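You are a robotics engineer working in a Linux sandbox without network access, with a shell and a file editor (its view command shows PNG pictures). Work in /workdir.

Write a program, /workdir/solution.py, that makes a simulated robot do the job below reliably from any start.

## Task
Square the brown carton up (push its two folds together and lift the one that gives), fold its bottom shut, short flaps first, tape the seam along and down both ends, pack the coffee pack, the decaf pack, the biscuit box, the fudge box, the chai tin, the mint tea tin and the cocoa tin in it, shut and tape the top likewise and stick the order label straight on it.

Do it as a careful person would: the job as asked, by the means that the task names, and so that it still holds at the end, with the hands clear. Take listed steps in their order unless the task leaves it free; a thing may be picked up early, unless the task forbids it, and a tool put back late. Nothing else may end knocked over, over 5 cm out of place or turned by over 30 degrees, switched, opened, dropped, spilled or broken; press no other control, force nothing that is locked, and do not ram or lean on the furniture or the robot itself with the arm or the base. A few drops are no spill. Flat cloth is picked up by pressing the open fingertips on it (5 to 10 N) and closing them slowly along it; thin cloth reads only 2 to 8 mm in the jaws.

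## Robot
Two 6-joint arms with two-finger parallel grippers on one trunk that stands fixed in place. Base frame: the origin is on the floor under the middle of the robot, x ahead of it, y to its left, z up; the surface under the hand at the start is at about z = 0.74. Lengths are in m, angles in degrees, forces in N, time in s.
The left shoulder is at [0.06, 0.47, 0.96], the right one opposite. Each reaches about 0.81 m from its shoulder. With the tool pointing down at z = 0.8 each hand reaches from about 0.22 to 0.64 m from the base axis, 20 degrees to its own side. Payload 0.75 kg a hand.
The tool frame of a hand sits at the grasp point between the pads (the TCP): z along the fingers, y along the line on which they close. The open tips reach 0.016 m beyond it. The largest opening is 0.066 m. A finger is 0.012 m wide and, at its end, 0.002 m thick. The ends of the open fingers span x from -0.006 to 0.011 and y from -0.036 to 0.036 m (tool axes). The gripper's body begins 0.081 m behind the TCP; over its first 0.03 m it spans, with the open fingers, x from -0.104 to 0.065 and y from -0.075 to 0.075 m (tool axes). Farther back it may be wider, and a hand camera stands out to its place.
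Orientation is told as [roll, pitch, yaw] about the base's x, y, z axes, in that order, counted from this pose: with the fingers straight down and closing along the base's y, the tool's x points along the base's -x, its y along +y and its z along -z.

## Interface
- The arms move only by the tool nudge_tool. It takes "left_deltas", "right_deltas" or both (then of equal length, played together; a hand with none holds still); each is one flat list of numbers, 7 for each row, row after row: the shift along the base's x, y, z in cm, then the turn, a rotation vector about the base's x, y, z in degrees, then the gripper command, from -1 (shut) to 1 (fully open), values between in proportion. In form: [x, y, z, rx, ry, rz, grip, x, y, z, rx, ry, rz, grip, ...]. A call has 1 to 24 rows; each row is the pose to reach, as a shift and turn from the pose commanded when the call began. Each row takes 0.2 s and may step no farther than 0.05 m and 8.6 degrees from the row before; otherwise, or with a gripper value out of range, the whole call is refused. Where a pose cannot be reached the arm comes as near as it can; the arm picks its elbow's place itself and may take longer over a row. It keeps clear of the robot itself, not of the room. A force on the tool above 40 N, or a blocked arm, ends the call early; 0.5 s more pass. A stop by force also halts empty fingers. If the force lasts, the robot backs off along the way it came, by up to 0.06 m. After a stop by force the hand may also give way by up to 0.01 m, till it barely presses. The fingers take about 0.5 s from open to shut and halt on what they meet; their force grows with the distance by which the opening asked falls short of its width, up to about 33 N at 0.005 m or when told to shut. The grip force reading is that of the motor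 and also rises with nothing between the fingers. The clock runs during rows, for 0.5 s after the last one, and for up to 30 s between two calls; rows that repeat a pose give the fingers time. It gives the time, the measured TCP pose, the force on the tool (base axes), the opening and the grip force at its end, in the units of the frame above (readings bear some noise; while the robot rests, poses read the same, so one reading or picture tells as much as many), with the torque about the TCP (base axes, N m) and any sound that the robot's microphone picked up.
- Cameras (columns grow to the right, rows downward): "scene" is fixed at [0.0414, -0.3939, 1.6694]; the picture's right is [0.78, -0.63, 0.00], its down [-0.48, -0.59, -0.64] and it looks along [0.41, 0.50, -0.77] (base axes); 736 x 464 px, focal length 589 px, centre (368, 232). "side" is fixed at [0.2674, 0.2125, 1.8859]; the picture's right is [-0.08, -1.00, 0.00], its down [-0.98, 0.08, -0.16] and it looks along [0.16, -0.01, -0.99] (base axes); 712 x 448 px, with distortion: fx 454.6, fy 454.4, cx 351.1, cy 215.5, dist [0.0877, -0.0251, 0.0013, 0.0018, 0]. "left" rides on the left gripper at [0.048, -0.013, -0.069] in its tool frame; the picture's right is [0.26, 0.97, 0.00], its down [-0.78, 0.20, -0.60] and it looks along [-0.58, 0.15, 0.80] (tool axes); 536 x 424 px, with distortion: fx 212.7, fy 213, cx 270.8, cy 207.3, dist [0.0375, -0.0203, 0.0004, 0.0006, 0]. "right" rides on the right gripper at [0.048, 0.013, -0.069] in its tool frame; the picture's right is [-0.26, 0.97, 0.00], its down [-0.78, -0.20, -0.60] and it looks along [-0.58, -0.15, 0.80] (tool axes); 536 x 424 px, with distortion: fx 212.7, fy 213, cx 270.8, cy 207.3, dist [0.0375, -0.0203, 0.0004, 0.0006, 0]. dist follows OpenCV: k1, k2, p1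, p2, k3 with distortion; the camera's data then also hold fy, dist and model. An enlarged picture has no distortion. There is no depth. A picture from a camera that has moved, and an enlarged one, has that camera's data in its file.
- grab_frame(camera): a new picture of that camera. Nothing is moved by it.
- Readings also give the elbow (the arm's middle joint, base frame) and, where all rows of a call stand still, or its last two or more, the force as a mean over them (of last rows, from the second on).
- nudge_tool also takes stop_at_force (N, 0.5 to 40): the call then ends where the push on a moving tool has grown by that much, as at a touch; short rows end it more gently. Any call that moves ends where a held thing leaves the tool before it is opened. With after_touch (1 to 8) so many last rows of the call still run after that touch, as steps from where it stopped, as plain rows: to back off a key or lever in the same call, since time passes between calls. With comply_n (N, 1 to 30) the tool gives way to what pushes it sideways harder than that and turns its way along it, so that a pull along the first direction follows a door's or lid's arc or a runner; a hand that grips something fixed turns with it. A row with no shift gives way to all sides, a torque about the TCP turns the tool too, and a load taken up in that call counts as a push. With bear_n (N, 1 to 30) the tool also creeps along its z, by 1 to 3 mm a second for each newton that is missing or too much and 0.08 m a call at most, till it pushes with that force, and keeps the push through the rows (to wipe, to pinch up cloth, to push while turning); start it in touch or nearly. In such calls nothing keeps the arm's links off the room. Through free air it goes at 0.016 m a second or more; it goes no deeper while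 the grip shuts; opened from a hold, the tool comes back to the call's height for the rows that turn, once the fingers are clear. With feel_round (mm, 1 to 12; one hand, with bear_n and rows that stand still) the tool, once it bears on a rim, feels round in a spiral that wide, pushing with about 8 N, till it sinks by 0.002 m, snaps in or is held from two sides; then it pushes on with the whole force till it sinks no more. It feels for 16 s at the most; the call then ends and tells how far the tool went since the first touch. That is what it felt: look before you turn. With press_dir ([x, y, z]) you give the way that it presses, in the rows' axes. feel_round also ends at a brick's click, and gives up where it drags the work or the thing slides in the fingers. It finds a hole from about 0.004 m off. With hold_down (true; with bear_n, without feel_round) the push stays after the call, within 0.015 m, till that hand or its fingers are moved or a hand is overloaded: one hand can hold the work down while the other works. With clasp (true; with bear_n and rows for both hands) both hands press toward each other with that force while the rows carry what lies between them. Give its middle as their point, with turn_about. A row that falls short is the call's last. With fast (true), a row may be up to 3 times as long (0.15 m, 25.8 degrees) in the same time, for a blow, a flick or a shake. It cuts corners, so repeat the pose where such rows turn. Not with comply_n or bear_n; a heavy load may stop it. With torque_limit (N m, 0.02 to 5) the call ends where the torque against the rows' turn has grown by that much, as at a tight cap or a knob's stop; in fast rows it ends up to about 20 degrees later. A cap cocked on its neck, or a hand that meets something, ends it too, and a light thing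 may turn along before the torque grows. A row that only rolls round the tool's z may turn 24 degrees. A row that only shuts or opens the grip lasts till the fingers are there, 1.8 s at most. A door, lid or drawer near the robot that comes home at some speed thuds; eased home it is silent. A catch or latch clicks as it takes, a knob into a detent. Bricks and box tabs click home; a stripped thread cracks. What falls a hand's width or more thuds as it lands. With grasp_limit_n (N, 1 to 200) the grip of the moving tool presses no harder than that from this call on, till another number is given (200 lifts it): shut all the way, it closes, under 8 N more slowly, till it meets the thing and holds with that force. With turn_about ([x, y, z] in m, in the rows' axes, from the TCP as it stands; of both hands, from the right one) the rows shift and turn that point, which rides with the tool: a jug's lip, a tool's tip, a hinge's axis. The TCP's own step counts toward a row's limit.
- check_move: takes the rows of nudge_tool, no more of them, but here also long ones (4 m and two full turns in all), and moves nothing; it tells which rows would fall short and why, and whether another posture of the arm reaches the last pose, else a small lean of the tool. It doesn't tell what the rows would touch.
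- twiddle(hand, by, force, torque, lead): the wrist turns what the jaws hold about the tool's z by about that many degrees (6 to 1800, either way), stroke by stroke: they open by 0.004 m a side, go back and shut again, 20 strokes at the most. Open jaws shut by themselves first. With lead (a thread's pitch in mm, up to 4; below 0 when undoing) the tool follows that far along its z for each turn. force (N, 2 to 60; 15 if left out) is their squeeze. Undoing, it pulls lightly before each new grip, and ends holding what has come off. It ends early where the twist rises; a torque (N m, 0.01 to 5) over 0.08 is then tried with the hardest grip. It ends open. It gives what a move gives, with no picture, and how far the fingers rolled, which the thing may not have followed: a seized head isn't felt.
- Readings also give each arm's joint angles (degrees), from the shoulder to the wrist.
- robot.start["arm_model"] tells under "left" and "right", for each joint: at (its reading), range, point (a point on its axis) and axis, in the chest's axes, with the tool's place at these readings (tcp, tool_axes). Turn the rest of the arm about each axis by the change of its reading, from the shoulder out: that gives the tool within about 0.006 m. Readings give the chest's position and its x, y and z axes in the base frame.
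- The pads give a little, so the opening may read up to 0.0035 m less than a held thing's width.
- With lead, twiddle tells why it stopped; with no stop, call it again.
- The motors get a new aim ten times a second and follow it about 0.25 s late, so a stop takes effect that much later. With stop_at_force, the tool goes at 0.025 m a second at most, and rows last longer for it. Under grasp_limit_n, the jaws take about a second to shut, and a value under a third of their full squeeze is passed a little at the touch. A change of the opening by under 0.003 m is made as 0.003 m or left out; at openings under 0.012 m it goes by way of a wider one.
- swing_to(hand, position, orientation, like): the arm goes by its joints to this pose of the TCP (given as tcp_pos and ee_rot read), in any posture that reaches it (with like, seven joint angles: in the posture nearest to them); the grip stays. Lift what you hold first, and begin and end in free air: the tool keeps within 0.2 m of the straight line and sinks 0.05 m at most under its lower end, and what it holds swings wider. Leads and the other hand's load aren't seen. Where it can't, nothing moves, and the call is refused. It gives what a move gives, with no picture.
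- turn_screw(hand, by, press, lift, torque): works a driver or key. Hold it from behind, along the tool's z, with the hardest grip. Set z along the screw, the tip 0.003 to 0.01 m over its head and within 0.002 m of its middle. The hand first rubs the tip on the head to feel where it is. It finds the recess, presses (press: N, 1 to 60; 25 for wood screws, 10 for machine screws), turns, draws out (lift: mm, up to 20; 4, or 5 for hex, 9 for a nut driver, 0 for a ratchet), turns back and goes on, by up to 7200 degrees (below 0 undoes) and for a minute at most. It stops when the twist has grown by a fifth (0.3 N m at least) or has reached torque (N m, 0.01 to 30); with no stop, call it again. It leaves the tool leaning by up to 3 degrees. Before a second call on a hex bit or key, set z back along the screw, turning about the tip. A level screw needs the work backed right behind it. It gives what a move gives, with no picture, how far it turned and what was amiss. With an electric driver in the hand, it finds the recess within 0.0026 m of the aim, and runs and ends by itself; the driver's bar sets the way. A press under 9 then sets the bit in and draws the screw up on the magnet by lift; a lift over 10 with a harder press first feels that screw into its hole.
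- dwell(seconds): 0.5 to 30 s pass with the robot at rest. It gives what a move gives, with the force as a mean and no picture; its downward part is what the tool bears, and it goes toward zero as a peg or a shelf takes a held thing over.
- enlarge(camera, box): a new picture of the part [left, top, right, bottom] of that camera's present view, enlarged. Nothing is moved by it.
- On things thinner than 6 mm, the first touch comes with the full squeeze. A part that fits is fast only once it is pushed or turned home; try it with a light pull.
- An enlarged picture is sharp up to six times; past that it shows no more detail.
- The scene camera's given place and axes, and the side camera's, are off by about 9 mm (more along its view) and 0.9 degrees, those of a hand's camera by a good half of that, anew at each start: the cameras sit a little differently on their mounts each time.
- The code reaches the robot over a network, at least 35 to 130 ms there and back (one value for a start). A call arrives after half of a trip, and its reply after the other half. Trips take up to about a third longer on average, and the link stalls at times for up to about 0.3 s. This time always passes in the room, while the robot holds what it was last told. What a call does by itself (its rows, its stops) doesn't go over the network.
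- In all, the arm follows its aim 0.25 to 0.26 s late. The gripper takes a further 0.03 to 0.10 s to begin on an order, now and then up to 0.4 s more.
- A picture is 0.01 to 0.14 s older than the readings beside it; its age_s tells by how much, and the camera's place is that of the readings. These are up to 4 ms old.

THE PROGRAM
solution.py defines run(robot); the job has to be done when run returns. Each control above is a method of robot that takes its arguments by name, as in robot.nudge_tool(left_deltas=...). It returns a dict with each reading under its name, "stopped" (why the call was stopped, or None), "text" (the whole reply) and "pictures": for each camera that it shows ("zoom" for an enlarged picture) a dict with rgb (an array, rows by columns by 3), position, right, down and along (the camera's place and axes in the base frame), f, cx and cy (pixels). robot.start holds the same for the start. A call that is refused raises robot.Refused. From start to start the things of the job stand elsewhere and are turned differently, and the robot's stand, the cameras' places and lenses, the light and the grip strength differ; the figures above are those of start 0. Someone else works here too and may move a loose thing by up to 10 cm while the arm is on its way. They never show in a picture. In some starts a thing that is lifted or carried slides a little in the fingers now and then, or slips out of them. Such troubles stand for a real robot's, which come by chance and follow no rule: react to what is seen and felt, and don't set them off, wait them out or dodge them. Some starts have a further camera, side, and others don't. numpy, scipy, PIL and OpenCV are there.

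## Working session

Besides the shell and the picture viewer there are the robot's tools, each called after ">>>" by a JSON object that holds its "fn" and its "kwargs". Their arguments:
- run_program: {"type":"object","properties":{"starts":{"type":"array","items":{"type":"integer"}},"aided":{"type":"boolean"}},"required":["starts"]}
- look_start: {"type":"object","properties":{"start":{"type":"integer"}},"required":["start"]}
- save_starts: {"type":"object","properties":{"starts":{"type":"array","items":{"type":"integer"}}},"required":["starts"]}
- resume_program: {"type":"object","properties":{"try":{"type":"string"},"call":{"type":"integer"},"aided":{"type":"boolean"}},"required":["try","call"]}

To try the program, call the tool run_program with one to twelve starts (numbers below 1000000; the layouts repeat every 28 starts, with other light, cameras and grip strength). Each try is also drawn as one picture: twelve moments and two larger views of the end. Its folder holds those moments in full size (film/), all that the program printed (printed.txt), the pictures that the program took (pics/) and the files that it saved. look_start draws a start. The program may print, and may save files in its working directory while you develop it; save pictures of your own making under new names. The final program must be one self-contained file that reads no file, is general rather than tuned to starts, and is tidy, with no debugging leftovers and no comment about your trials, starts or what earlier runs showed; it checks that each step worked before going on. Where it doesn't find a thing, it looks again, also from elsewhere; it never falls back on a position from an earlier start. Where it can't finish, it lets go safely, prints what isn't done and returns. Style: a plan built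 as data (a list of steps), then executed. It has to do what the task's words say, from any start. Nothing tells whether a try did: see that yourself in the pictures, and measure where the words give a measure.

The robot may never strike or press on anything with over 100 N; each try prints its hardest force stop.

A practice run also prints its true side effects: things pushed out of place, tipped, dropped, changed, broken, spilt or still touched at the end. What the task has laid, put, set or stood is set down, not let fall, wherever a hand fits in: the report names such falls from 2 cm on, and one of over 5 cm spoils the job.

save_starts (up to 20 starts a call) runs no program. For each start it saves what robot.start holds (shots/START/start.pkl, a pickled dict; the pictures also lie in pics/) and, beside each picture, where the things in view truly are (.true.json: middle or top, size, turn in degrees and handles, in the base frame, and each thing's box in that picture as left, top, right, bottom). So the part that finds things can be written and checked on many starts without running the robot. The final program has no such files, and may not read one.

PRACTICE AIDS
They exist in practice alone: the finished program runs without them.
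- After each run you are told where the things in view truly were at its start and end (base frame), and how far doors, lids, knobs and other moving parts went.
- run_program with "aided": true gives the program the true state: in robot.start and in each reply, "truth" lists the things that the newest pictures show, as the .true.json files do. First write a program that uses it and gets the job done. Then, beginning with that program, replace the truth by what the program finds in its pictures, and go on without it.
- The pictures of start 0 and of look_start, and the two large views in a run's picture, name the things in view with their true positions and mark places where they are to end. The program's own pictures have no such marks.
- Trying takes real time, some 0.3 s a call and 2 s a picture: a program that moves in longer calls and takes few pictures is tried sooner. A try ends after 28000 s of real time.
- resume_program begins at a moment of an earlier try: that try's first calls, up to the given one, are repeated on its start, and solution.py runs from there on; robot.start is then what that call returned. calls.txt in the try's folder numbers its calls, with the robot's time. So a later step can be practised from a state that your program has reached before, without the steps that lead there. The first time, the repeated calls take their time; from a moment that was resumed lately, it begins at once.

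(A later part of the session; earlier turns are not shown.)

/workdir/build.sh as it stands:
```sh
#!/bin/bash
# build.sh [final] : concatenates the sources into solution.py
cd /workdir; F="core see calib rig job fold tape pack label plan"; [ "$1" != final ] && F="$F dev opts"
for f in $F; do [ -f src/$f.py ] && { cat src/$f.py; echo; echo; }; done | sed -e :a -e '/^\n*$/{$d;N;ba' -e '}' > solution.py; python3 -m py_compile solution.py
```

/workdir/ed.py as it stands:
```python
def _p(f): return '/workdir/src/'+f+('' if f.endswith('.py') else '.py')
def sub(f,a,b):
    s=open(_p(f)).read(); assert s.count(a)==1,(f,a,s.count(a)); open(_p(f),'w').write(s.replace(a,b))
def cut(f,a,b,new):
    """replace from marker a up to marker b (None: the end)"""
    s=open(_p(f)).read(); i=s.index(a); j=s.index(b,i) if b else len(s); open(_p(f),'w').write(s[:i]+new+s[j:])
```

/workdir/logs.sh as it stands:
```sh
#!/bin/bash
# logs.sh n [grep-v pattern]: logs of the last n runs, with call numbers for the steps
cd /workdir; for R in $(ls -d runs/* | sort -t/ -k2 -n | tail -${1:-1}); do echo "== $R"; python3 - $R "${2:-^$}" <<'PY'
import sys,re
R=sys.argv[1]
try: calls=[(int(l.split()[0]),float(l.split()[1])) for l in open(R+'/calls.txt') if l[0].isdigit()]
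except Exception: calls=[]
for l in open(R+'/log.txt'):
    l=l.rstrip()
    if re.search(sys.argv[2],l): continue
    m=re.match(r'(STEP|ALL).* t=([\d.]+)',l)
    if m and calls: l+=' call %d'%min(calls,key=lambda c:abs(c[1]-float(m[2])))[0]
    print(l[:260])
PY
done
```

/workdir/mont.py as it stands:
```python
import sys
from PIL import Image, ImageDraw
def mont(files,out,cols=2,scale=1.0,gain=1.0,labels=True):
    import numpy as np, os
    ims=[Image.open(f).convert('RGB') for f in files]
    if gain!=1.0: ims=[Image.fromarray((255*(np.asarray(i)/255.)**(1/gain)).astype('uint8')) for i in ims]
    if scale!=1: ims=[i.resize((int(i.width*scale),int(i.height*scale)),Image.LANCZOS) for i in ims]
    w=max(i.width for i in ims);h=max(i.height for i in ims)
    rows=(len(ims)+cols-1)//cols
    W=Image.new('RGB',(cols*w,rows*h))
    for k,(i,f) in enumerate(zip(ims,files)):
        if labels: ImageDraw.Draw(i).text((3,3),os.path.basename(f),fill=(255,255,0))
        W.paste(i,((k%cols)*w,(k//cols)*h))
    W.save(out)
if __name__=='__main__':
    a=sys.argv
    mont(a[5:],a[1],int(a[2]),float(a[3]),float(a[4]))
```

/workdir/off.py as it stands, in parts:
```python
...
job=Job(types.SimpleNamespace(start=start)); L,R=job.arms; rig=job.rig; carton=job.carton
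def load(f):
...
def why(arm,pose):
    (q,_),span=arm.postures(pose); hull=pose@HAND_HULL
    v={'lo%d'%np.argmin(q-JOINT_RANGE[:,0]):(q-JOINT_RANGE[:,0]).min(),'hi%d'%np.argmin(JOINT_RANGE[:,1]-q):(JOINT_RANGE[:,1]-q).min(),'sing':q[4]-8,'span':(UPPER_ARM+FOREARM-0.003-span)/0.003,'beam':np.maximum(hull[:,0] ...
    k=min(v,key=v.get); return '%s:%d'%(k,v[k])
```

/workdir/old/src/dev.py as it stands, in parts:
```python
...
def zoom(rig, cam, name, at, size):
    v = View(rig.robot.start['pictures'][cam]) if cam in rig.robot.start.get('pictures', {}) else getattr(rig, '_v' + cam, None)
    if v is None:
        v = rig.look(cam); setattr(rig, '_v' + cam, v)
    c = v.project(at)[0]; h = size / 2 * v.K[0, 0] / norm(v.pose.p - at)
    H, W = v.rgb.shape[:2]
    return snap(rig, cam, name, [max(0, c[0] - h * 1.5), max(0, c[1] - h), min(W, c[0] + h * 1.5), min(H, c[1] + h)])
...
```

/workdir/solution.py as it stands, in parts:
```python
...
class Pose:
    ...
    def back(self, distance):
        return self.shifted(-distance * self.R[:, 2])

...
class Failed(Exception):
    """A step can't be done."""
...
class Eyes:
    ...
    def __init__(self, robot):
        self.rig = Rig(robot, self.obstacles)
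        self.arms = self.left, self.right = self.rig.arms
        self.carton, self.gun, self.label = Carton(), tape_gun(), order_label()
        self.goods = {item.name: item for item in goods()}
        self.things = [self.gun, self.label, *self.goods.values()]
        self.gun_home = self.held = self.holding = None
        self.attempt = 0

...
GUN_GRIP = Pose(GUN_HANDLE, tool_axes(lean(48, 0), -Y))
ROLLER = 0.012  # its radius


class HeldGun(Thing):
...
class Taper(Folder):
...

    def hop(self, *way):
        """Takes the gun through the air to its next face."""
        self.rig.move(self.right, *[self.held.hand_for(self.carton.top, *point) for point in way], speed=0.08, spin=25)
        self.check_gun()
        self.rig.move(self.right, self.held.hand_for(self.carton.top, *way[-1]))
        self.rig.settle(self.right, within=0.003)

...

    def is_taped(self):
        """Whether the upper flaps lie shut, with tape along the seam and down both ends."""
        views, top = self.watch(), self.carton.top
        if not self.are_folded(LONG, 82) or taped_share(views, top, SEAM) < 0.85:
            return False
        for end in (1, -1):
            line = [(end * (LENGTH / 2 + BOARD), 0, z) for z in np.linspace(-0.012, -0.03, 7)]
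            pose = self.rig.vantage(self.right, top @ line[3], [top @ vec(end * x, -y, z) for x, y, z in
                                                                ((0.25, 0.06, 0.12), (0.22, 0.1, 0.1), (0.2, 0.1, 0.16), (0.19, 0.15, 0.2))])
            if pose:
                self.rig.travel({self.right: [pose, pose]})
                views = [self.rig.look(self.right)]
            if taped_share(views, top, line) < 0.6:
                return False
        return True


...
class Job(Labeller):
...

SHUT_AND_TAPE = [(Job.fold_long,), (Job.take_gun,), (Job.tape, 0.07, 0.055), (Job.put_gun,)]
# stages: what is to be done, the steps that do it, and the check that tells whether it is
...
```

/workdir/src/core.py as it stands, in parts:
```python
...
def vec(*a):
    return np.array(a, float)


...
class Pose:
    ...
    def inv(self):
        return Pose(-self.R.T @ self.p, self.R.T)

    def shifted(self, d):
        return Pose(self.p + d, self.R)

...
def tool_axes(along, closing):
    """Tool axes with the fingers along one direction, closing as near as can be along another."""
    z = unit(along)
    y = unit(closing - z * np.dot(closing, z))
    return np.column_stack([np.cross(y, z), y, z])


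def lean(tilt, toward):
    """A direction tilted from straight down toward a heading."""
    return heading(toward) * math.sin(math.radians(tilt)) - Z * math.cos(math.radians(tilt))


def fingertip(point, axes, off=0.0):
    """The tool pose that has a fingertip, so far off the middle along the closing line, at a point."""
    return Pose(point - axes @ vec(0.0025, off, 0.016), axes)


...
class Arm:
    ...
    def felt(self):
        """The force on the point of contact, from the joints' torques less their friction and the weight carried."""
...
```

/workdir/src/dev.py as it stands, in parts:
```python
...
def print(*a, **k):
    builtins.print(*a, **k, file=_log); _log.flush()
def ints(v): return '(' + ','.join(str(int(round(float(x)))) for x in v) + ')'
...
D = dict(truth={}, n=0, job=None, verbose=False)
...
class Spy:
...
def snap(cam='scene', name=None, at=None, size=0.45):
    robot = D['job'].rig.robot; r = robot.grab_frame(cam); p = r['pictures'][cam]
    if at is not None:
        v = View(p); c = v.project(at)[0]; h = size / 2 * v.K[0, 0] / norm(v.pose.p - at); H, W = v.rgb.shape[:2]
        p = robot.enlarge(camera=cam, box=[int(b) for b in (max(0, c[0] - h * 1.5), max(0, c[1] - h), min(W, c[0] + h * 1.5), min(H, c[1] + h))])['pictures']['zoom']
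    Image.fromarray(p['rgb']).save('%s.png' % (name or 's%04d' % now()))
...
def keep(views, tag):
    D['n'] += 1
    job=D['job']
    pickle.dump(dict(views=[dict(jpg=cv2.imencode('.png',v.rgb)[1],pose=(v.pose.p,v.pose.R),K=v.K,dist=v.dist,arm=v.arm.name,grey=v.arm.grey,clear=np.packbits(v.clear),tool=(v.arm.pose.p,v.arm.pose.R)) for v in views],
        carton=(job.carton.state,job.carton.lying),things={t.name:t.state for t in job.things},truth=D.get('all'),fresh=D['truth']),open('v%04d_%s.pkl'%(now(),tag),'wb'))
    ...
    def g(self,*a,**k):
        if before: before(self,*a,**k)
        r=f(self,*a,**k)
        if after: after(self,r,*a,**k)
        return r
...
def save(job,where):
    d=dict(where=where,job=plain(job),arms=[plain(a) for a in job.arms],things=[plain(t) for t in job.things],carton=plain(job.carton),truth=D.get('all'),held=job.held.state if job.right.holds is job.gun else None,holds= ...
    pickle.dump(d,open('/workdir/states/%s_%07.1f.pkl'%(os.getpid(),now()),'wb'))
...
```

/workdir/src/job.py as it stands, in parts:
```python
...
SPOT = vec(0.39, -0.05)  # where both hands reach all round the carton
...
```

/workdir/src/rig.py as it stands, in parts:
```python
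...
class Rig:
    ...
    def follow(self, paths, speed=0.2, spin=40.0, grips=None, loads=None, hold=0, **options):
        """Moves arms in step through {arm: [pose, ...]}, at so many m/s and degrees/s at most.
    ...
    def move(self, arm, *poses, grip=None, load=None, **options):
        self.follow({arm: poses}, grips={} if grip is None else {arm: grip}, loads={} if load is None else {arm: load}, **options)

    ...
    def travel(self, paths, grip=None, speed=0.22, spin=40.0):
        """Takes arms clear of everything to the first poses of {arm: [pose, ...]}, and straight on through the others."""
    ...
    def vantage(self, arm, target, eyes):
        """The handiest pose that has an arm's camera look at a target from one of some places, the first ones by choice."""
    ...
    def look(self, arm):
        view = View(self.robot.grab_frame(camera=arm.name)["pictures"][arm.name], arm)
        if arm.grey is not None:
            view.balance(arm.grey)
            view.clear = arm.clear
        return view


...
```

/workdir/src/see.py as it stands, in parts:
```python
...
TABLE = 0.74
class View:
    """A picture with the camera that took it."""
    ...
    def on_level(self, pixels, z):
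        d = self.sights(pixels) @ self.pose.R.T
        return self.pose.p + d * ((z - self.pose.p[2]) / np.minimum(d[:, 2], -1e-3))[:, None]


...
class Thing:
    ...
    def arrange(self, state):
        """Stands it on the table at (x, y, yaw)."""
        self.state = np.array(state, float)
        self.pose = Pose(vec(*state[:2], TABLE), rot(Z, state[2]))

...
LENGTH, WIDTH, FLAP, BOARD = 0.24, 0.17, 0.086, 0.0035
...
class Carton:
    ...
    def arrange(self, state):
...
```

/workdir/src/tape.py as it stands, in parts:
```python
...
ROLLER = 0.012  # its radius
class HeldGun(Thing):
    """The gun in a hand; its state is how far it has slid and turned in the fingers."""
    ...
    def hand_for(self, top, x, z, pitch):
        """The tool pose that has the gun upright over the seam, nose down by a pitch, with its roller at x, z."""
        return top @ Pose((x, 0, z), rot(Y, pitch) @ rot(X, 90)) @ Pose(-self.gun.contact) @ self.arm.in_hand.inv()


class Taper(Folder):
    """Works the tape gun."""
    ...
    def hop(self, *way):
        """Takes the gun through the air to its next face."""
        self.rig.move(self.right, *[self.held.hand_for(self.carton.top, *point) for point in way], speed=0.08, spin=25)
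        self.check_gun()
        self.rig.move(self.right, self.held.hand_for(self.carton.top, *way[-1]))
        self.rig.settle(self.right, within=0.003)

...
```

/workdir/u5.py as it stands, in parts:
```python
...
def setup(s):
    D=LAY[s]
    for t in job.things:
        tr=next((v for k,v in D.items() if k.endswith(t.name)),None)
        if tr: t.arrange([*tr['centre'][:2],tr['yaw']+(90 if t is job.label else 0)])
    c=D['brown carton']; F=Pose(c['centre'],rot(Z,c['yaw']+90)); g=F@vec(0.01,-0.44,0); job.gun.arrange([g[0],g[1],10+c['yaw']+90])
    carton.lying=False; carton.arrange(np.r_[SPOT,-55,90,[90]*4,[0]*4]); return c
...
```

```bash
cd /workdir; ls; ls runs/133_start1 | head -50; ls v | head -30; cat uv.py | head -30; cat u5.py
```

```text
__pycache__
brief.sh
build.sh
cal
calib1.py
ed.py
lay.pkl
logs.sh
mont.py
off.py
old
pics
py
runs
shots
show.sh
solution.py
src
start0
states
t1.py
t10.py
t11.py
t12.py
t13.py
t14.py
t15.py
t16.py
t17.py
t18.py
t19.py
t2.py
t20.py
t21.py
t22.py
t23.py
t24.py
t25.py
t26.py
t27.py
t28.py
t3.py
t4.py
t5.py
t6.py
t7.py
t8.py
t9.py
tools.py
truecal.pkl
u1.py
u10.py
u2.py
u3.py
u4.py
u5.py
u6.py
u7.py
u8.py
u9.py
uv.py
v
calls.txt
end.png
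film
film.png
log.txt
pics
printed.txt
solution.py
v0755_gun.pkl
v0764_gun.pkl
v0786_gun.pkl
a.png
b.png
scene6.png
side6.png
from off import *
ims=[]
for pat in sys.argv[2:]:
  for f in sorted(glob.glob('runs/%s*/%s*.pkl'%(sys.argv[1],pat))):
    V,d=load(f); print(f,len(V))
    ims+=[draw(v,carton) for v in V]
sheet(ims,3 if len(ims)>4 else 2,0.9 if len(ims)>4 else 1.1)
from off import *
LAY=pickle.load(open('lay.pkl','rb'))
def setup(s):
    D=LAY[s]
    for t in job.things:
        tr=next((v for k,v in D.items() if k.endswith(t.name)),None)
        if tr: t.arrange([*tr['centre'][:2],tr['yaw']+(90 if t is job.label else 0)])
    c=D['brown carton']; F=Pose(c['centre'],rot(Z,c['yaw']+90)); g=F@vec(0.01,-0.44,0); job.gun.arrange([g[0],g[1],10+c['yaw']+90])
    carton.lying=False; carton.arrange(np.r_[SPOT,-55,90,[90]*4,[0]*4]); return c
def park():
    for arm in job.arms:
        target=carton.pose.p+0.02*Z; P=rig.vantage(arm,target,[vec(target[0]-0.04,target[1]+0.3*arm.side,1.14)]); arm.joints=arm.postures(P)[0][0]; arm.pose=arm.aim=P
if __name__=='__main__':
  setup(0); park(); print(L.pose.p,R.pose.p)
  for s in range(14):
    setup(s); out=[]; t0=time.time(); done=[]
    for item in job.goods.values():
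        bl=job.obstacles(item,*done); p=job.plan_packing(item,carton.top,bl); done.append(item)
        if p: out.append(p[0].name[0]); continue
        best=lambda b: max(job.picks(item,ANYHOW,b),key=lambda p:p[0],default=None)
        f=best(bl); g=f or best(ROOM+carton.bulk()); h=g or best(ROOM)
        out.append('%s%s:%s'%(item.name[:4],ints(1000*item.state[:2]),('F%s%.0f'%(f[1].name[0],f[0]) if f else 'blocked' if g else 'early%s%.0f'%(h[1].name[0],h[0]) if h else 'NONE')))
    print(s,*out,'gap %.0f'%(1000*min(i.gap(SPOT) for i in job.goods.values())),'%.1fs'%(time.time()-t0))
```

```bash
cd /workdir; cat > /tmp/g.py <<'E'
from off import *
ims=[]
for f in sorted(glob.glob('runs/133_start1/v*gun.pkl')):
    V,d=load(f); ims.append(V[0].rgb)
Image.fromarray(np.hstack(ims)).save('v/a.png')
E
./py /tmp/g.py; ls runs/133_start1/film runs/133_start1/pics | head -40; cat off.py | head -50
```

```text
runs/133_start1/film:
00_746s.png
01_746s.png
02_786s.png
03_786s.png
04_786s.png
05_786s.png
06_796s.png
07_796s.png
08_796s.png
09_796s.png
10_796s.png
11_796s.png

runs/133_start1/pics:
548_right.json
548_right.png
557_right.json
557_right.png
574_right.json
574_right.png
583_scene.json
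583_scene.png
584_zoom.json
584_zoom.png
import sys,pickle,json,glob,os,types,time
exec(''.join(open(f'/workdir/src/{n}.py').read()+'\n' for n in 'core see calib rig job fold tape pack label plan'.split() if os.path.exists(f'/workdir/src/{n}.py')))
from PIL import Image
np.set_printoptions(precision=4, suppress=True, linewidth=200)
def ints(v): return '(' + ','.join(str(int(round(float(x)))) for x in v) + ')'
start=pickle.load(open('/workdir/shots/0/start.pkl','rb'))
job=Job(types.SimpleNamespace(start=start)); L,R=job.arms; rig=job.rig; carton=job.carton
def load(f):
    d=pickle.load(open(f,'rb')); V=[]
    for s in d['views']:
        v=View.__new__(View); v.rgb=cv2.imdecode(s['jpg'],1); v.pose=Pose(*s['pose']); v.K,v.dist=s['K'],s['dist']; v.size=np.array(v.rgb.shape[1::-1]); v.masks={}
        v.clear=np.unpackbits(s['clear'])[:v.size.prod()].reshape(v.size[::-1])>0; v.balance(s['grey']); v.arm=L if s['arm']=='left' else R; v.hand=Pose(*s['tool']); V.append(v)
    carton.lying=d['carton'][1]
    if d['carton'][0] is not None: carton.arrange(d['carton'][0])
    for t in job.things:
        if d['things'][t.name] is not None and len(d['things'][t.name])==3: t.arrange(d['things'][t.name])
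    return V,d
def draw(v,*things,gain=1.3):
    im=np.clip(v.rgb*float(gain),0,255).astype(np.uint8)
    for t in things:
        for p in t.pieces:
            for _,E in p.parts:
                for a,b,*_ in E:
                    P=p.pose@np.linspace(a,b,6)
                    if ((v.pose.inv()@P)[:,2]>0.01).all(): cv2.polylines(im,[np.int32((v.project(P)-0.5)*16)],False,(0,255,255),1,cv2.LINE_AA,4)
    return im
def sheet(ims,cols=3,scale=1.0):
    ims=list(ims); ims+=[ims[0]*0]*(-len(ims)%cols)
    Image.fromarray(cv2.resize(np.vstack([np.hstack(ims[i:i+cols]) for i in range(0,len(ims),cols)]),None,fx=scale,fy=scale,interpolation=cv2.INTER_AREA)).save('/workdir/v/a.png')
def why(arm,pose):
    (q,_),span=arm.postures(pose); hull=pose@HAND_HULL
    v={'lo%d'%np.argmin(q-JOINT_RANGE[:,0]):(q-JOINT_RANGE[:,0]).min(),'hi%d'%np.argmin(JOINT_RANGE[:,1]-q):(JOINT_RANGE[:,1]-q).min(),'sing':q[4]-8,'span':(UPPER_ARM+FOREARM-0.003-span)/0.003,'beam':np.maximum(hull[:,0]-BEAM_FRONT,hull[:,2]-BEAM_TOP).min()/0.003}
    k=min(v,key=v.get); return '%s:%d'%(k,v[k])
```

View /workdir/runs/133_start1/film.png

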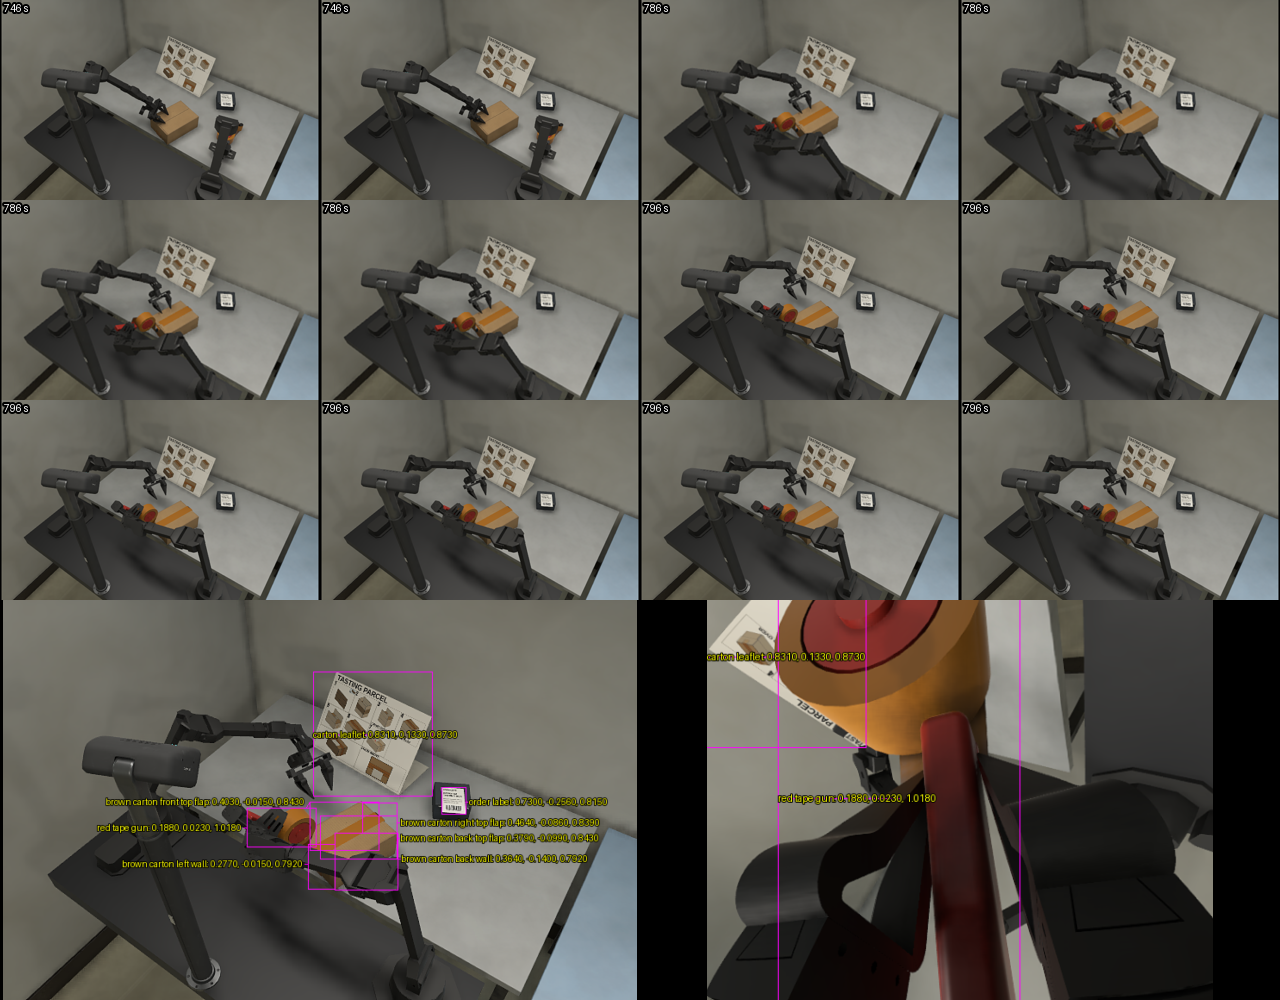

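```bash
cd /workdir; cat > src/opts.py <<'E'
STOP=None; MOST_FAILS=0; D["verbose"]=1
def experiment(job):
    robot=job.rig.robot
    for cam in ('scene','side'):
        try: snap(cam,'gun_'+cam,vec(0.5,-0.42,0.76) if cam=='side' else vec(0.5,-0.42,0.76),0.25)
        except Exception as e: print(e)
    print(D['all'] if 'all' in D else '')
E
python3 -c "
import json
for t in json.load(open('/workdir/shots/0/pics/000_side.true.json')) if 1 else []: print(t)
" 2>&1 | head -20; ls shots/0/pics
```

```text
time_s
things
000_left.json
000_left.png
000_left.true.json
000_right.json
000_right.png
000_right.true.json
000_scene.json
000_scene.png
000_scene.true.json
000_side.json
000_side.png
000_side.true.json
```

```bash
cd /workdir; python3 -c "
import json
for t in json.load(open('/workdir/shots/0/pics/000_side.true.json'))['things']:
    if 'gun' in t['name'] or 'tape' in t['name']: print(t)
"; ls runs/131_start1/*.pkl | head -40 | xargs -n1 basename | tr '\n' ' '; ls runs/131_start1/pics | head -5
```

```text
v0049_confirm.pkl v0085_watch.pkl v0094_confirm.pkl v0108_watch.pkl v0111_confirm.pkl v0131_watch.pkl v0136_confirm.pkl v0149_watch.pkl v0153_confirm.pkl v0166_watch.pkl v0172_confirm.pkl v0174_confirm.pkl v0179_gun.pkl v0188_gun.pkl v0197_gun.pkl v0219_gun.pkl v0240_gun.pkl v0245_confirm.pkl v0252_tape.pkl v0252_watch.pkl v0255_tape.pkl v0258_tape.pkl v0269_confirm.pkl v0289_tape.pkl v0289_watch.pkl v0290_watch.pkl v0298_confirm.pkl v0308_watch.pkl v0314_confirm.pkl v0315_confirm.pkl v0323_confirm.pkl v0337_packed.pkl v0341_watch.pkl v0346_confirm.pkl v0348_confirm.pkl v0360_confirm.pkl v0372_packed.pkl v0377_watch.pkl v0381_confirm.pkl v0382_confirm.pkl 000_left.json
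000_left.png
000_right.json
000_right.png
000_scene.json
```

```bash
cd /workdir; cat > src/opts.py <<'E'
STOP=None; MOST_FAILS=0; D["verbose"]=1
def experiment(job):
    rig=job.rig; robot=rig.robot; R=job.right; g=job.gun
    tgt=g.pose@vec(0.1,-0.02,0.03)
    for i,eyes in enumerate(([tgt+vec(-0.02,0,0.2),tgt+vec(-0.05,0,0.2),tgt+vec(-0.08,0,0.2)],[tgt+vec(-0.03,-0.15,0.1),tgt+vec(-0.06,-0.15,0.12)])):
        pose=rig.vantage(R,tgt,eyes)
        if not pose: print('no pose'); continue
        rig.travel({R:[pose,pose]},grip=1)
        v=rig.look(R); keep([v],'g%d'%i)
        snap('right','gun%d'%i,tgt,0.14)
    print(D['all']['red tape gun'])
E
./build.sh; ./logs.sh 6 | grep -E "==|STEP (0|1|2)\." | head -20
```

```text
== runs/131_start0
STEP 0.0 survey  t=0.0 call 1
STEP 1.0 make_room  t=31.0 call 22
STEP 2.0 square  t=31.0 call 22
== runs/131_start1
STEP 0.0 survey  t=0.0 call 1
STEP 1.0 make_room  t=29.5 call 22
STEP 2.0 square  t=29.5 call 22
== runs/131_start2
STEP 0.0 survey  t=0.0 call 1
STEP 1.0 make_room  t=29.4 call 22
STEP 2.0 square  t=29.4 call 22
== runs/131_start3
STEP 0.0 survey  t=0.0 call 1
STEP 1.0 make_room  t=30.2 call 22
STEP 2.0 square  t=93.6 call 53
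== runs/132_start1
== runs/133_start1
```

>>> {"fn": "resume_program", "kwargs": {"try": "131_start1", "call": 22, "aided": true}}

```text
start 1: the program ran to its end; ended at 36 s after 8 calls; force stops 0; side effects: none; picture: runs/134_start1/film.png
truly, at the start (base frame, m): brown carton middle [0.408, 0.033, 0.742], turned -78.0 degrees; coffee pack middle [0.328, 0.335, 0.757], turned 0.0 degrees; brown carton inside top [0.365, 0.023, 0.828], turned -78.0 degrees; decaf pack middle [0.347, 0.465, 0.757], turned 122.0 degrees; biscuit box middle [0.499, 0.283, 0.755], turned 96.0 degrees; fudge box middle [0.666, 0.375, 0.754], turned 103.0 degrees; chai tin middle [0.64, 0.279, 0.758], turned -71.0 degrees; mint tea tin middle [0.449, 0.468, 0.758], turned 162.0 degrees; cocoa tin middle [0.361, 0.208, 0.758], turned -166.0 degrees; order label middle [0.73, -0.256, 0.815], turned -62.0 degrees; brown carton front bottom flap middle [0.316, 0.013, 0.742], turned to 0.0 degrees (shut 90.0, open 0.0); brown carton back bottom flap middle [0.352, -0.153, 0.752], turned to 0.0 degrees (shut 90.0, open 0.0); brown carton left bottom flap middle [0.313, 0.048, 0.749], turned to 0.0 degrees (shut 90.0, open 0.0); brown carton back wall middle [0.443, -0.133, 0.752], turned to 178.0 degrees (shut 90.0, open 0.0); brown carton left wall middle [0.401, 0.067, 0.749], turned to 2.0 degrees (shut 90.0, open 0.0); brown carton front top flap middle [0.5, 0.052, 0.742], turned to 0.0 degrees (shut 90.0, open 0.0)
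truly, at the end (base frame, m): brown carton middle [0.408, 0.033, 0.742], turned -78.0 degrees; coffee pack middle [0.328, 0.335, 0.757], turned 0.0 degrees; brown carton inside top [0.365, 0.023, 0.828], turned -78.0 degrees; decaf pack middle [0.347, 0.465, 0.757], turned 122.0 degrees; biscuit box middle [0.499, 0.283, 0.755], turned 96.0 degrees; fudge box middle [0.666, 0.375, 0.754], turned 103.0 degrees; chai tin middle [0.64, 0.279, 0.758], turned -71.0 degrees; mint tea tin middle [0.449, 0.468, 0.758], turned 162.0 degrees; cocoa tin middle [0.361, 0.208, 0.758], turned -166.0 degrees; order label middle [0.73, -0.256, 0.815], turned -62.0 degrees; red tape gun middle [0.464, -0.376, 0.769], turned 10.0 degrees; label feeder middle [0.753, -0.244, 0.777], turned -62.0 degrees; brown carton right top flap middle [0.539, -0.149, 0.745], turned to -0.0 degrees (shut 90.0, open 0.0); brown carton back top flap middle [0.535, -0.114, 0.752], turned to 0.0 degrees (shut 90.0, open 0.0); brown carton back wall middle [0.443, -0.133, 0.752], turned to 178.0 degrees (shut 90.0, open 0.0); brown carton back bottom flap middle [0.352, -0.153, 0.752], turned to 0.0 degrees (shut 90.0, open 0.0)
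truly, parts that move: brown carton front bottom flap turns from 90 (shut) to 0 (open) degrees: 0 at the start, 0 to 0 on the way, 0 at the end; brown carton back bottom flap turns from 90 (shut) to 0 (open) degrees: 0 at the start, 0 to 0 on the way, 0 at the end; brown carton left bottom flap turns from 90 (shut) to 0 (open) degrees: 0 at the start, 0 to 0 on the way, 0 at the end; brown carton back wall turns from 90 (shut) to 0 (open) degrees: 178 at the start, 178 to 178 on the way, 178 at the end; brown carton left wall turns from 90 (shut) to 0 (open) degrees: 2 at the start, 2 to 2 on the way, 2 at the end; brown carton front top flap turns from 90 (shut) to 0 (open) degrees: 0 at the start, 0 to 0 on the way, 0 at the end; brown carton back top flap turns from 90 (shut) to 0 (open) degrees: 0 at the start, 0 to 0 on the way, 0 at the end; brown carton left top flap turns from 90 (shut) to 0 (open) degrees: 0 at the start, 0 to 0 on the way, 0 at the end
```

```bash
cd /workdir; cat runs/134_start1/log.txt; python3 mont.py v/a.png 2 1.0 1.5 runs/134_start1/gun0.png runs/134_start1/gun1.png
```

```text
resume (np.float64(0.0), (2, 0))
{'name': 'red tape gun', 'centre': [0.464, -0.376, 0.769], 'size': [0.307, 0.125, 0.058], 'yaw': 10.0, 'tilt': 0, 'foot_top_z': [0.74, 0.798], 'handles': [[0.375, -0.409, 0.769]]}
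```

View /workdir/v/a.png

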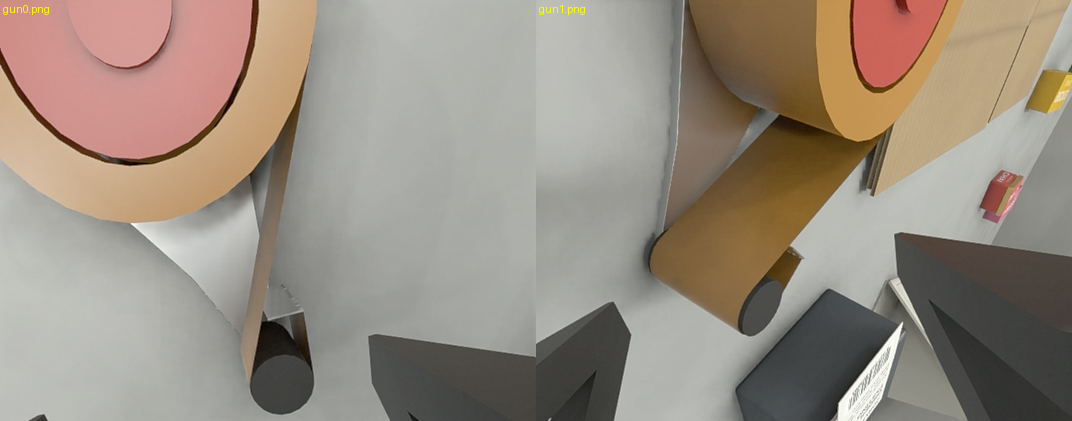

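```bash
cd /workdir; grep -H "heard" runs/131*/log.txt | cut -c1-110; cat > /tmp/g.py <<'E'
from u5 import *
import json
f=sorted(glob.glob('runs/134_start1/pics/*zoom.json'))[0]
j=json.load(open(f)); print({k:v for k,v in j.items() if k in('f','cx','cy')})
j['rgb']=np.array(Image.open(f[:-4]+'png').convert('RGB')); v=View(j)
V,d=load(glob.glob('runs/134_start1/v*g0.pkl')[0])
raw=json.load(open(sorted(glob.glob('runs/134_start1/pics/*_right.json'))[-2])); raw['rgb']=V[0].rgb; rv=View(raw)
v.pose=V[0].pose@rv.pose.inv()@v.pose
G=job.gun.pose
for n,p in dict(roller=(282,385),blade=(303,313),tan=(313,380),hub=(124,15)).items(): print(n,ints(1000*(G.inv()@v.on_level(np.array([p],float),TABLE+0.053)[0])))
setup(1); carton.arrange(np.r_[SPOT,-18,90,[90]*8]); h=HeldGun(job.gun,R); wall=LENGTH/2+BOARD+ROLLER
for pitch in (15,20,24,28,32,40,50): print(pitch,[why(R,h.hand_for(carton.top,-wall,z,pitch)) for z in (0.018,-0.014,-0.04,-0.06)])
for pitch in (70,74,78,82,86): print(pitch,[why(R,h.hand_for(carton.top,wall+x,z,pitch)) for x,z in ((0.02,-0.065),(0,-0.065),(0,-0.04),(0,-0.012),(0,0.0),(0,0.022))])
E
./py /tmp/g.py
```

```text
runs/131_start0/log.txt:  >> t=233.1 heard: snap
runs/131_start1/log.txt:  >> t=226.2 heard: snap
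runs/131_start1/log.txt:  >> t=761.3 heard: snap, rip
runs/131_start1/log.txt:  >> t=792.4 heard: rip, snap, rip
runs/131_start1/log.txt:  >> t=795.1 heard: snap
runs/131_start2/log.txt:  >> t=231.7 heard: snap
runs/131_start2/log.txt:  >> t=777.1 heard: rip, snap, rip
runs/131_start2/log.txt:  >> t=779.8 heard: snap
runs/131_start3/log.txt:  >> t=292.0 heard: snap
runs/131_start3/log.txt:  >> t=772.3 heard: snap, rip
runs/131_start3/log.txt:  >> t=804.2 heard: rip, snap, rip
runs/131_start3/log.txt:  >> t=807.0 heard: snap
{'f': 514.0, 'cx': 218.0, 'cy': 471.5}
roller (48,-152,53)
blade (88,-95,53)
tan (74,-142,53)
hub (66,32,53)
15 ['beam:11', 'beam:0', 'beam:-8', 'beam:-14']
20 ['beam:18', 'beam:7', 'beam:-1', 'beam:-7']
24 ['beam:23', 'beam:13', 'beam:4', 'beam:-2']
28 ['beam:29', 'beam:18', 'beam:9', 'beam:3']
32 ['beam:34', 'beam:23', 'beam:15', 'beam:8']
40 ['beam:44', 'beam:34', 'beam:25', 'beam:18']
50 ['sing:44', 'sing:41', 'beam:36', 'beam:29']
70 ['sing:18', 'sing:16', 'sing:20', 'sing:25', 'sing:27', 'sing:31']
74 ['sing:24', 'sing:22', 'sing:25', 'sing:30', 'sing:32', 'span:30']
78 ['sing:29', 'sing:27', 'sing:31', 'span:31', 'span:29', 'span:26']
82 ['span:28', 'span:32', 'span:29', 'span:26', 'span:24', 'span:21']
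86 ['span:23', 'span:27', 'span:25', 'span:21', 'span:19', 'span:16']
```

```bash
cd /workdir; cat > src/opts.py <<'E'
STOP=(16,4); MOST_FAILS=0; D["verbose"]=1
def tape(self, far, near):
        D['taping']=1
        rig, left, right, top = self.rig, self.left, self.right, self.carton.top
        wall, along = LENGTH / 2 + BOARD + ROLLER, lambda *xs: [(x, ROLLER + BOARD / 2, np.interp(x, [-0.115, 0.115], [35, 60])) for x in xs]
        rig.travel({right: [self.held.hand_for(top, wall + 0.03, 0.0, 72)]}, speed=0.15, spin=30)
        self.hop((wall + 0.02, -0.06, 80))
        self.roll([(wall, z, 80) for z in (-0.06,-0.06,-0.052,-0.044,-0.036,-0.028,-0.02,-0.012)], X, 7, 2)
        self.roll([(wall + 0.002, -0.004, 78)])
        self.hop((wall + 0.002, 0.022, 70), (0.112, 0.022, 60))
        D['verbose']=0
        extra = self.roll(along(0.11, 0.11, 0.085, 0.06, 0.04), Z, 9, 2)
        self.holding = top @ fingertip(vec(-0.02, 0.062, 0), tool_axes(lean(45, -90), -X))
        rig.move(left, left.aim.shifted(0.02 * Z), self.holding.shifted(0.03 * Z + 0.02 * top.R[:, 1]), self.holding.shifted(0.012 * Z), speed=0.1)
        self.roll(along(0.04, 0.01, -0.02, -0.05, -0.08, -0.104), Z, 9, extra)
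        self.roll([(-0.116, 0.018, 34)])
        self.hop((-wall - 0.012, 0.018, 30), (-wall - 0.012, -0.014, 27))
        D['verbose']=1
        self.roll([(-wall, z, 27) for z in (-0.014,-0.016,-0.024,-0.032,-0.038,-0.044,-0.05,-0.056)], -X, 7)
        for pitch in (30,33,36,39,42,45,50,55):
            if "snap" not in rig.sounds[-3:]:
                self.roll([(-wall, -0.056, pitch)], -X, 4)
        self.roll([(-wall - 0.03, -0.056, 40)])
        rig.move(right, self.held.hand_for(top, -wall - 0.03, 0.04, 50), speed=0.1)
Taper.tape=tape
_roll=Taper.roll
def roll(self, way, normal=Z, force=0.0, extra=0.0):
        rig, left, right, top = self.rig, self.left, self.right, self.carton.top
        for point in way:
            push = -(force + extra) * top.R @ normal
            rig.follow({right: [self.held.hand_for(top, *point)], left: [self.holding]}, speed=0.06, spin=25, touching=self.arms,
                       loads={right: push, left: -16 * Z - 0.3 * push * vec(1, 1, 0)})
            extra = np.clip(extra + 0.5 * (force - right.felt() @ top.R @ normal), -0.3 * force, 0.7 * force) if force else 0.0
        return extra
Taper.roll=roll
E
./build.sh
```

```text
(no output)
```

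>>> {"fn": "resume_program", "kwargs": {"try": "131_start1", "call": 495, "aided": true}}

```text
start 1: the program ran to its end; ended at 798 s after 45 calls; force stops 0; side effects: tp carton front top is still touched; tp gun is still touched; picture: runs/135_start1/film.png
truly, at the start (base frame, m): brown carton middle [0.408, 0.033, 0.742], turned -78.0 degrees; coffee pack middle [0.328, 0.335, 0.757], turned 0.0 degrees; brown carton inside top [0.365, 0.023, 0.828], turned -78.0 degrees; decaf pack middle [0.347, 0.465, 0.757], turned 122.0 degrees; biscuit box middle [0.499, 0.283, 0.755], turned 96.0 degrees; fudge box middle [0.666, 0.375, 0.754], turned 103.0 degrees; chai tin middle [0.64, 0.279, 0.758], turned -71.0 degrees; mint tea tin middle [0.449, 0.468, 0.758], turned 162.0 degrees; cocoa tin middle [0.361, 0.208, 0.758], turned -166.0 degrees; order label middle [0.73, -0.256, 0.815], turned -62.0 degrees; brown carton front bottom flap middle [0.316, 0.013, 0.742], turned to 0.0 degrees (shut 90.0, open 0.0); brown carton back bottom flap middle [0.352, -0.153, 0.752], turned to 0.0 degrees (shut 90.0, open 0.0); brown carton left bottom flap middle [0.313, 0.048, 0.749], turned to 0.0 degrees (shut 90.0, open 0.0); brown carton back wall middle [0.443, -0.133, 0.752], turned to 178.0 degrees (shut 90.0, open 0.0); brown carton left wall middle [0.401, 0.067, 0.749], turned to 2.0 degrees (shut 90.0, open 0.0); brown carton front top flap middle [0.5, 0.052, 0.742], turned to 0.0 degrees (shut 90.0, open 0.0)
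truly, at the end (base frame, m): brown carton middle [0.417, 0.026, 0.792], turned -20.0 degrees; order label middle [0.73, -0.256, 0.815], turned -62.0 degrees; brown carton front top flap middle [0.402, -0.015, 0.843], turned to 90.3 degrees (shut 90.0, open 0.0); red tape gun middle [0.186, 0.023, 1.018], turned -23.0 degrees; brown carton left top flap middle [0.317, -0.028, 0.839], turned to 90.0 degrees (shut 90.0, open 0.0); brown carton back top flap middle [0.378, -0.099, 0.843], turned to 90.2 degrees (shut 90.0, open 0.0); brown carton right top flap middle [0.464, -0.085, 0.839], turned to 90.0 degrees (shut 90.0, open 0.0); brown carton left wall middle [0.276, -0.015, 0.792], turned to 87.8 degrees (shut 90.0, open 0.0); brown carton right wall middle [0.505, -0.099, 0.792], turned to 87.8 degrees (shut 90.0, open 0.0); brown carton back wall middle [0.363, -0.139, 0.792], turned to 92.2 degrees (shut 90.0, open 0.0); carton leaflet middle [0.831, 0.133, 0.873], turned -96.0 degrees; label feeder middle [0.753, -0.244, 0.777], turned -62.0 degrees
truly, parts that move: brown carton front bottom flap turns from 90 (shut) to 0 (open) degrees: 0 at the start, 0 to 0 on the way, 0 at the end; brown carton back bottom flap turns from 90 (shut) to 0 (open) degrees: 0 at the start, 0 to 90 on the way, 90 at the end; brown carton left bottom flap turns from 90 (shut) to 0 (open) degrees: 0 at the start, 0 to 0 on the way, 0 at the end; brown carton back wall turns from 90 (shut) to 0 (open) degrees: 178 at the start, 92.2 to 178 on the way, 92.2 at the end; brown carton left wall turns from 90 (shut) to 0 (open) degrees: 2 at the start, 2 to 87.8 on the way, 87.8 at the end; brown carton front top flap turns from 90 (shut) to 0 (open) degrees: 0 at the start, 0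 to 90.3 on the way, 90.3 at the end; brown carton left top flap turns from 90 (shut) to 0 (open) degrees: 90 at the start, 90 to 90 on the way, 90 at the end; brown carton back top flap turns from 90 (shut) to 0 (open) degrees: 90.3 at the start, 90.2 to 90.3 on the way, 90.2 at the end
```

```bash
cd /workdir; ./logs.sh 1 | cut -c1-120
```

```text
== runs/135_start1
resume (np.float64(0.0), (16, 3))
STEP 16.3 tape 0.07 t=747.0 call 495
     t=750.5 roller (400,-318,31) tilt 42.2 skew -7.7 pitch 13 F(-3,-2,3) load 0.0 o21.8 left (1,5,1)
     t=753.6 roller (167,6,-6) tilt -1.0 skew 1.0 pitch 72 F(-2,-2,-1) load 0.0 o21.8 left (1,5,1)
     t=755.0 roller (157,2,-59) tilt -0.6 skew 0.1 pitch 80 F(-2,-1,0) load 0.0 o21.8 left (1,5,1)
   check t=755 q0.81 gun (0,-1,4) [-0.5  1.3  0.5] err (0,-1,-1) yaw 0.4 tilt 0.0
     t=756.1 roller (155,-1,-63) tilt 0.1 skew -0.2 pitch 80 F(-3,-2,-5) load 0.0 o21.8 left (1,5,1)
     t=757.3 roller (125,4,-67) tilt 0.8 skew 3.0 pitch 80 F(8,2,6) load 9.0 o22.1 left (1,5,1) rip
     t=758.0 roller (125,3,-67) tilt 0.8 skew 3.0 pitch 80 F(8,2,3) load 8.4 o22.1 left (1,5,1)
     t=758.8 roller (124,3,-61) tilt 1.0 skew 3.4 pitch 80 F(4,-2,2) load 7.7 o22.1 left (1,5,1) rip
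     t=759.6 roller (123,4,-53) tilt 1.1 skew 4.1 pitch 80 F(5,-2,1) load 9.2 o22.4 left (1,5,1)
  >> t=760.3 heard: snap, rip
     t=760.3 roller (120,5,-46) tilt 1.1 skew 4.1 pitch 79 F(5,-2,3) load 10.1 o22.4 left (1,5,1) rip
     t=761.1 roller (117,7,-38) tilt 1.0 skew 4.2 pitch 80 F(5,-2,2) load 10.8 o22.7 left (1,5,1)
     t=761.9 roller (117,7,-29) tilt 1.1 skew 4.8 pitch 80 F(6,-3,2) load 11.6 o22.7 left (1,5,1)
     t=762.6 roller (117,10,-23) tilt 0.7 skew 4.8 pitch 80 F(7,-1,0) load 11.8 o22.7 left (1,5,1)
     t=764.0 roller (137,2,-10) tilt 0.5 skew 0.4 pitch 78 F(3,4,4) load 0.0 o21.8 left (0,5,1) rip
     t=766.0 roller (111,3,20) tilt 0.7 skew 0.5 pitch 60 F(1,5,2) load 0.0 o21.8 left (0,5,1)
   check t=766 q0.71 gun (2,-1,4) [0.7 4.5 1.8] err (1,0,-1) yaw 0.7 tilt 0.6
     t=767.1 roller (114,-2,22) tilt -0.2 skew -0.2 pitch 60 F(-2,-4,1) load 0.0 o21.8 left (0,5,1)
   check t=788 q0.67 gun (1,-2,4) [0.4 4.3 1.5] err (0,2,0) yaw 0.3 tilt 0.7
     t=790.0 roller (-134,0,-13) tilt -0.5 skew -0.5 pitch 27 F(-10,4,3) load 7.0 o21.8 left (-2,-2,4) rip
     t=790.8 roller (-134,0,-14) tilt -0.5 skew -0.3 pitch 27 F(-6,2,3) load 5.6 o21.8 left (-3,-2,4)
     t=791.5 roller (-134,1,-20) tilt -0.9 skew -0.3 pitch 27 F(-8,1,4) load 5.9 o21.8 left (-3,-2,4) rip
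     t=792.3 roller (-134,0,-29) tilt -0.8 skew -0.5 pitch 27 F(-6,1,3) load 5.5 o21.8 left (-3,-2,4)
     t=793.1 roller (-134,1,-34) tilt -0.9 skew -0.4 pitch 27 F(-7,1,4) load 5.9 o21.8 left (-3,-2,4) rip
     t=793.8 roller (-134,1,-40) tilt -1.0 skew -0.5 pitch 27 F(-7,2,3) load 6.0 o21.8 left (-3,-2,4)
     t=794.6 roller (-134,2,-46) tilt -1.1 skew -0.3 pitch 27 F(-6,2,3) load 6.2 o21.8 left (-3,-2,4)
  >> t=795.4 heard: snap, rip
     t=795.4 roller (-134,2,-52) tilt -0.9 skew -0.3 pitch 27 F(-7,1,4) load 6.8 o21.8 left (-3,-2,4) rip
     t=796.5 roller (-163,0,-59) tilt 0.0 skew -0.3 pitch 40 F(-4,4,1) load 0.0 o21.8 left (-1,-1,4)
  >> t=798.3 heard: snap
     t=798.3 roller (-165,1,36) tilt 0.2 skew -0.2 pitch 50 F(-1,-1,1) load 0.0 o21.8 left (-1,-1,4)
STEP 16.4 stop t=798.3 call 538
```

```bash
cd /workdir; cat > /tmp/e.py <<'E'
from ed import *
cut('tape','    def roll(self','    def hop(self','''    def roll(self, way, normal=Z, force=0.0, trim=0.0):
        """Rolls the gun through points (x, z, pitch) on a face of the carton, steering it onto the middle.

        The load is trimmed by up to so many newtons to keep up the force.
        """
        rig, left, right, top = self.rig, self.left, self.right, self.carton.top
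        for point in way:
            push = -(force + self.extra) * top.R @ normal
            rig.follow({right: [self.held.hand_for(top, *point).shifted(self.veer * top.R[:, 1])], left: [self.holding]}, speed=0.06, spin=25,
                       touching=self.arms, loads={right: push, left: -16 * Z - 0.3 * push * vec(1, 1, 0)})
            self.extra = np.clip(self.extra + 0.5 * (force - right.felt() @ top.R @ normal), -0.4 * trim, trim)
            self.veer = np.clip(self.veer - 0.6 * (top.inv() @ right.pose @ right.contact)[1], -0.012, 0.012)

    def ease_off(self, point):
        self.extra = self.veer = 0.0
        self.roll([point])

''')
cut('tape','    def tape(self','    def is_taped','''    def tape(self):
        """Runs the tape up the far end, along the seam and down the near end, and cuts it there."""
        rig, left, right, top = self.rig, self.left, self.right, self.carton.top
        wall, along = LENGTH / 2 + BOARD + ROLLER, lambda *xs: [(x, ROLLER + BOARD / 2, np.interp(x, [-0.115, 0.115], [35, 60])) for x in xs]
        rig.travel({right: [self.held.hand_for(top, wall + 0.03, 0.0, 72)]}, speed=0.15, spin=30)
        for force in (9, 10.5, 12):
            self.hop((wall + 0.02, 0.004 - TAIL, 78))
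            rig.sounds.clear()
            self.roll([(wall, 0.006 - TAIL, 78)] * 2, X, force)
            if "rip" in rig.sounds:
                break
            self.ease_off((wall + 0.02, 0.004 - TAIL, 78))
        else:
            raise Failed("the tape doesn't take on the far end")
        self.roll([(wall, -0.024, 78), (wall, -0.008, 76)], X, force)
        self.ease_off((wall + 0.002, -0.004, 74))
        self.hop((wall + 0.002, 0.022, 68), (0.112, 0.022, 60))
        self.roll(along(0.11, 0.11, 0.085, 0.06, 0.04), Z, 9, 6)
        self.holding = top @ fingertip(vec(-0.02, 0.062, 0), tool_axes(lean(45, -90), -X))
        rig.move(left, left.aim.shifted(0.02 * Z), self.holding.shifted(0.03 * Z + 0.02 * top.R[:, 1]), self.holding.shifted(0.012 * Z), speed=0.1)
        self.roll(along(0.04, 0.01, -0.02, -0.05, -0.08, -0.104), Z, 9, 6)
        self.ease_off((-0.116, 0.018, 34))
        self.hop((-wall - 0.012, 0.018, 33), (-wall - 0.012, -0.014, 30))
        self.roll([(-wall, z, 30) for z in (-0.014, -0.016, -0.03, -TAIL)], -X, 7, 2)
        whole = "snap" not in rig.sounds
        rig.sounds.clear()
        for pitch in (36, 42, 48, 54, 60, 66):
            if "snap" not in rig.sounds:
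                self.roll([(-wall, -TAIL, pitch)], -X, 4)
        self.ease_off((-wall - 0.03, -TAIL, 50))
        rig.move(right, self.held.hand_for(top, -wall - 0.03, 0.04, 50), speed=0.1)
        if "snap" not in rig.sounds:
            raise Failed("the tape isn't cut")
        rig.move(left, left.aim.shifted(0.02 * Z), left.aim.back(0.08).shifted(0.03 * Z))

''')
sub('tape','ROLLER = 0.012  # its radius\n','ROLLER = 0.012  # its radius\nTAIL = 0.043  # how far the tape goes down each end\n')
sub('job','self.attempt = 0','self.attempt, self.extra, self.veer = 0, 0.0, 0.0')
sub('plan','(Job.tape, 0.07, 0.055)','(Job.tape,)')
E
./py /tmp/e.py; echo 'STOP=(17,0); MOST_FAILS=0; D["verbose"]=1' > src/opts.py; ./build.sh; grep -c TAIL solution.py
```

```text
7
```

```bash
cd /workdir; cat > /tmp/e.py <<'E'
from ed import *
sub('tape','        whole = "snap" not in rig.sounds\n','')
E
./py /tmp/e.py; ./build.sh; grep -c whole solution.py
```

```text
1
```

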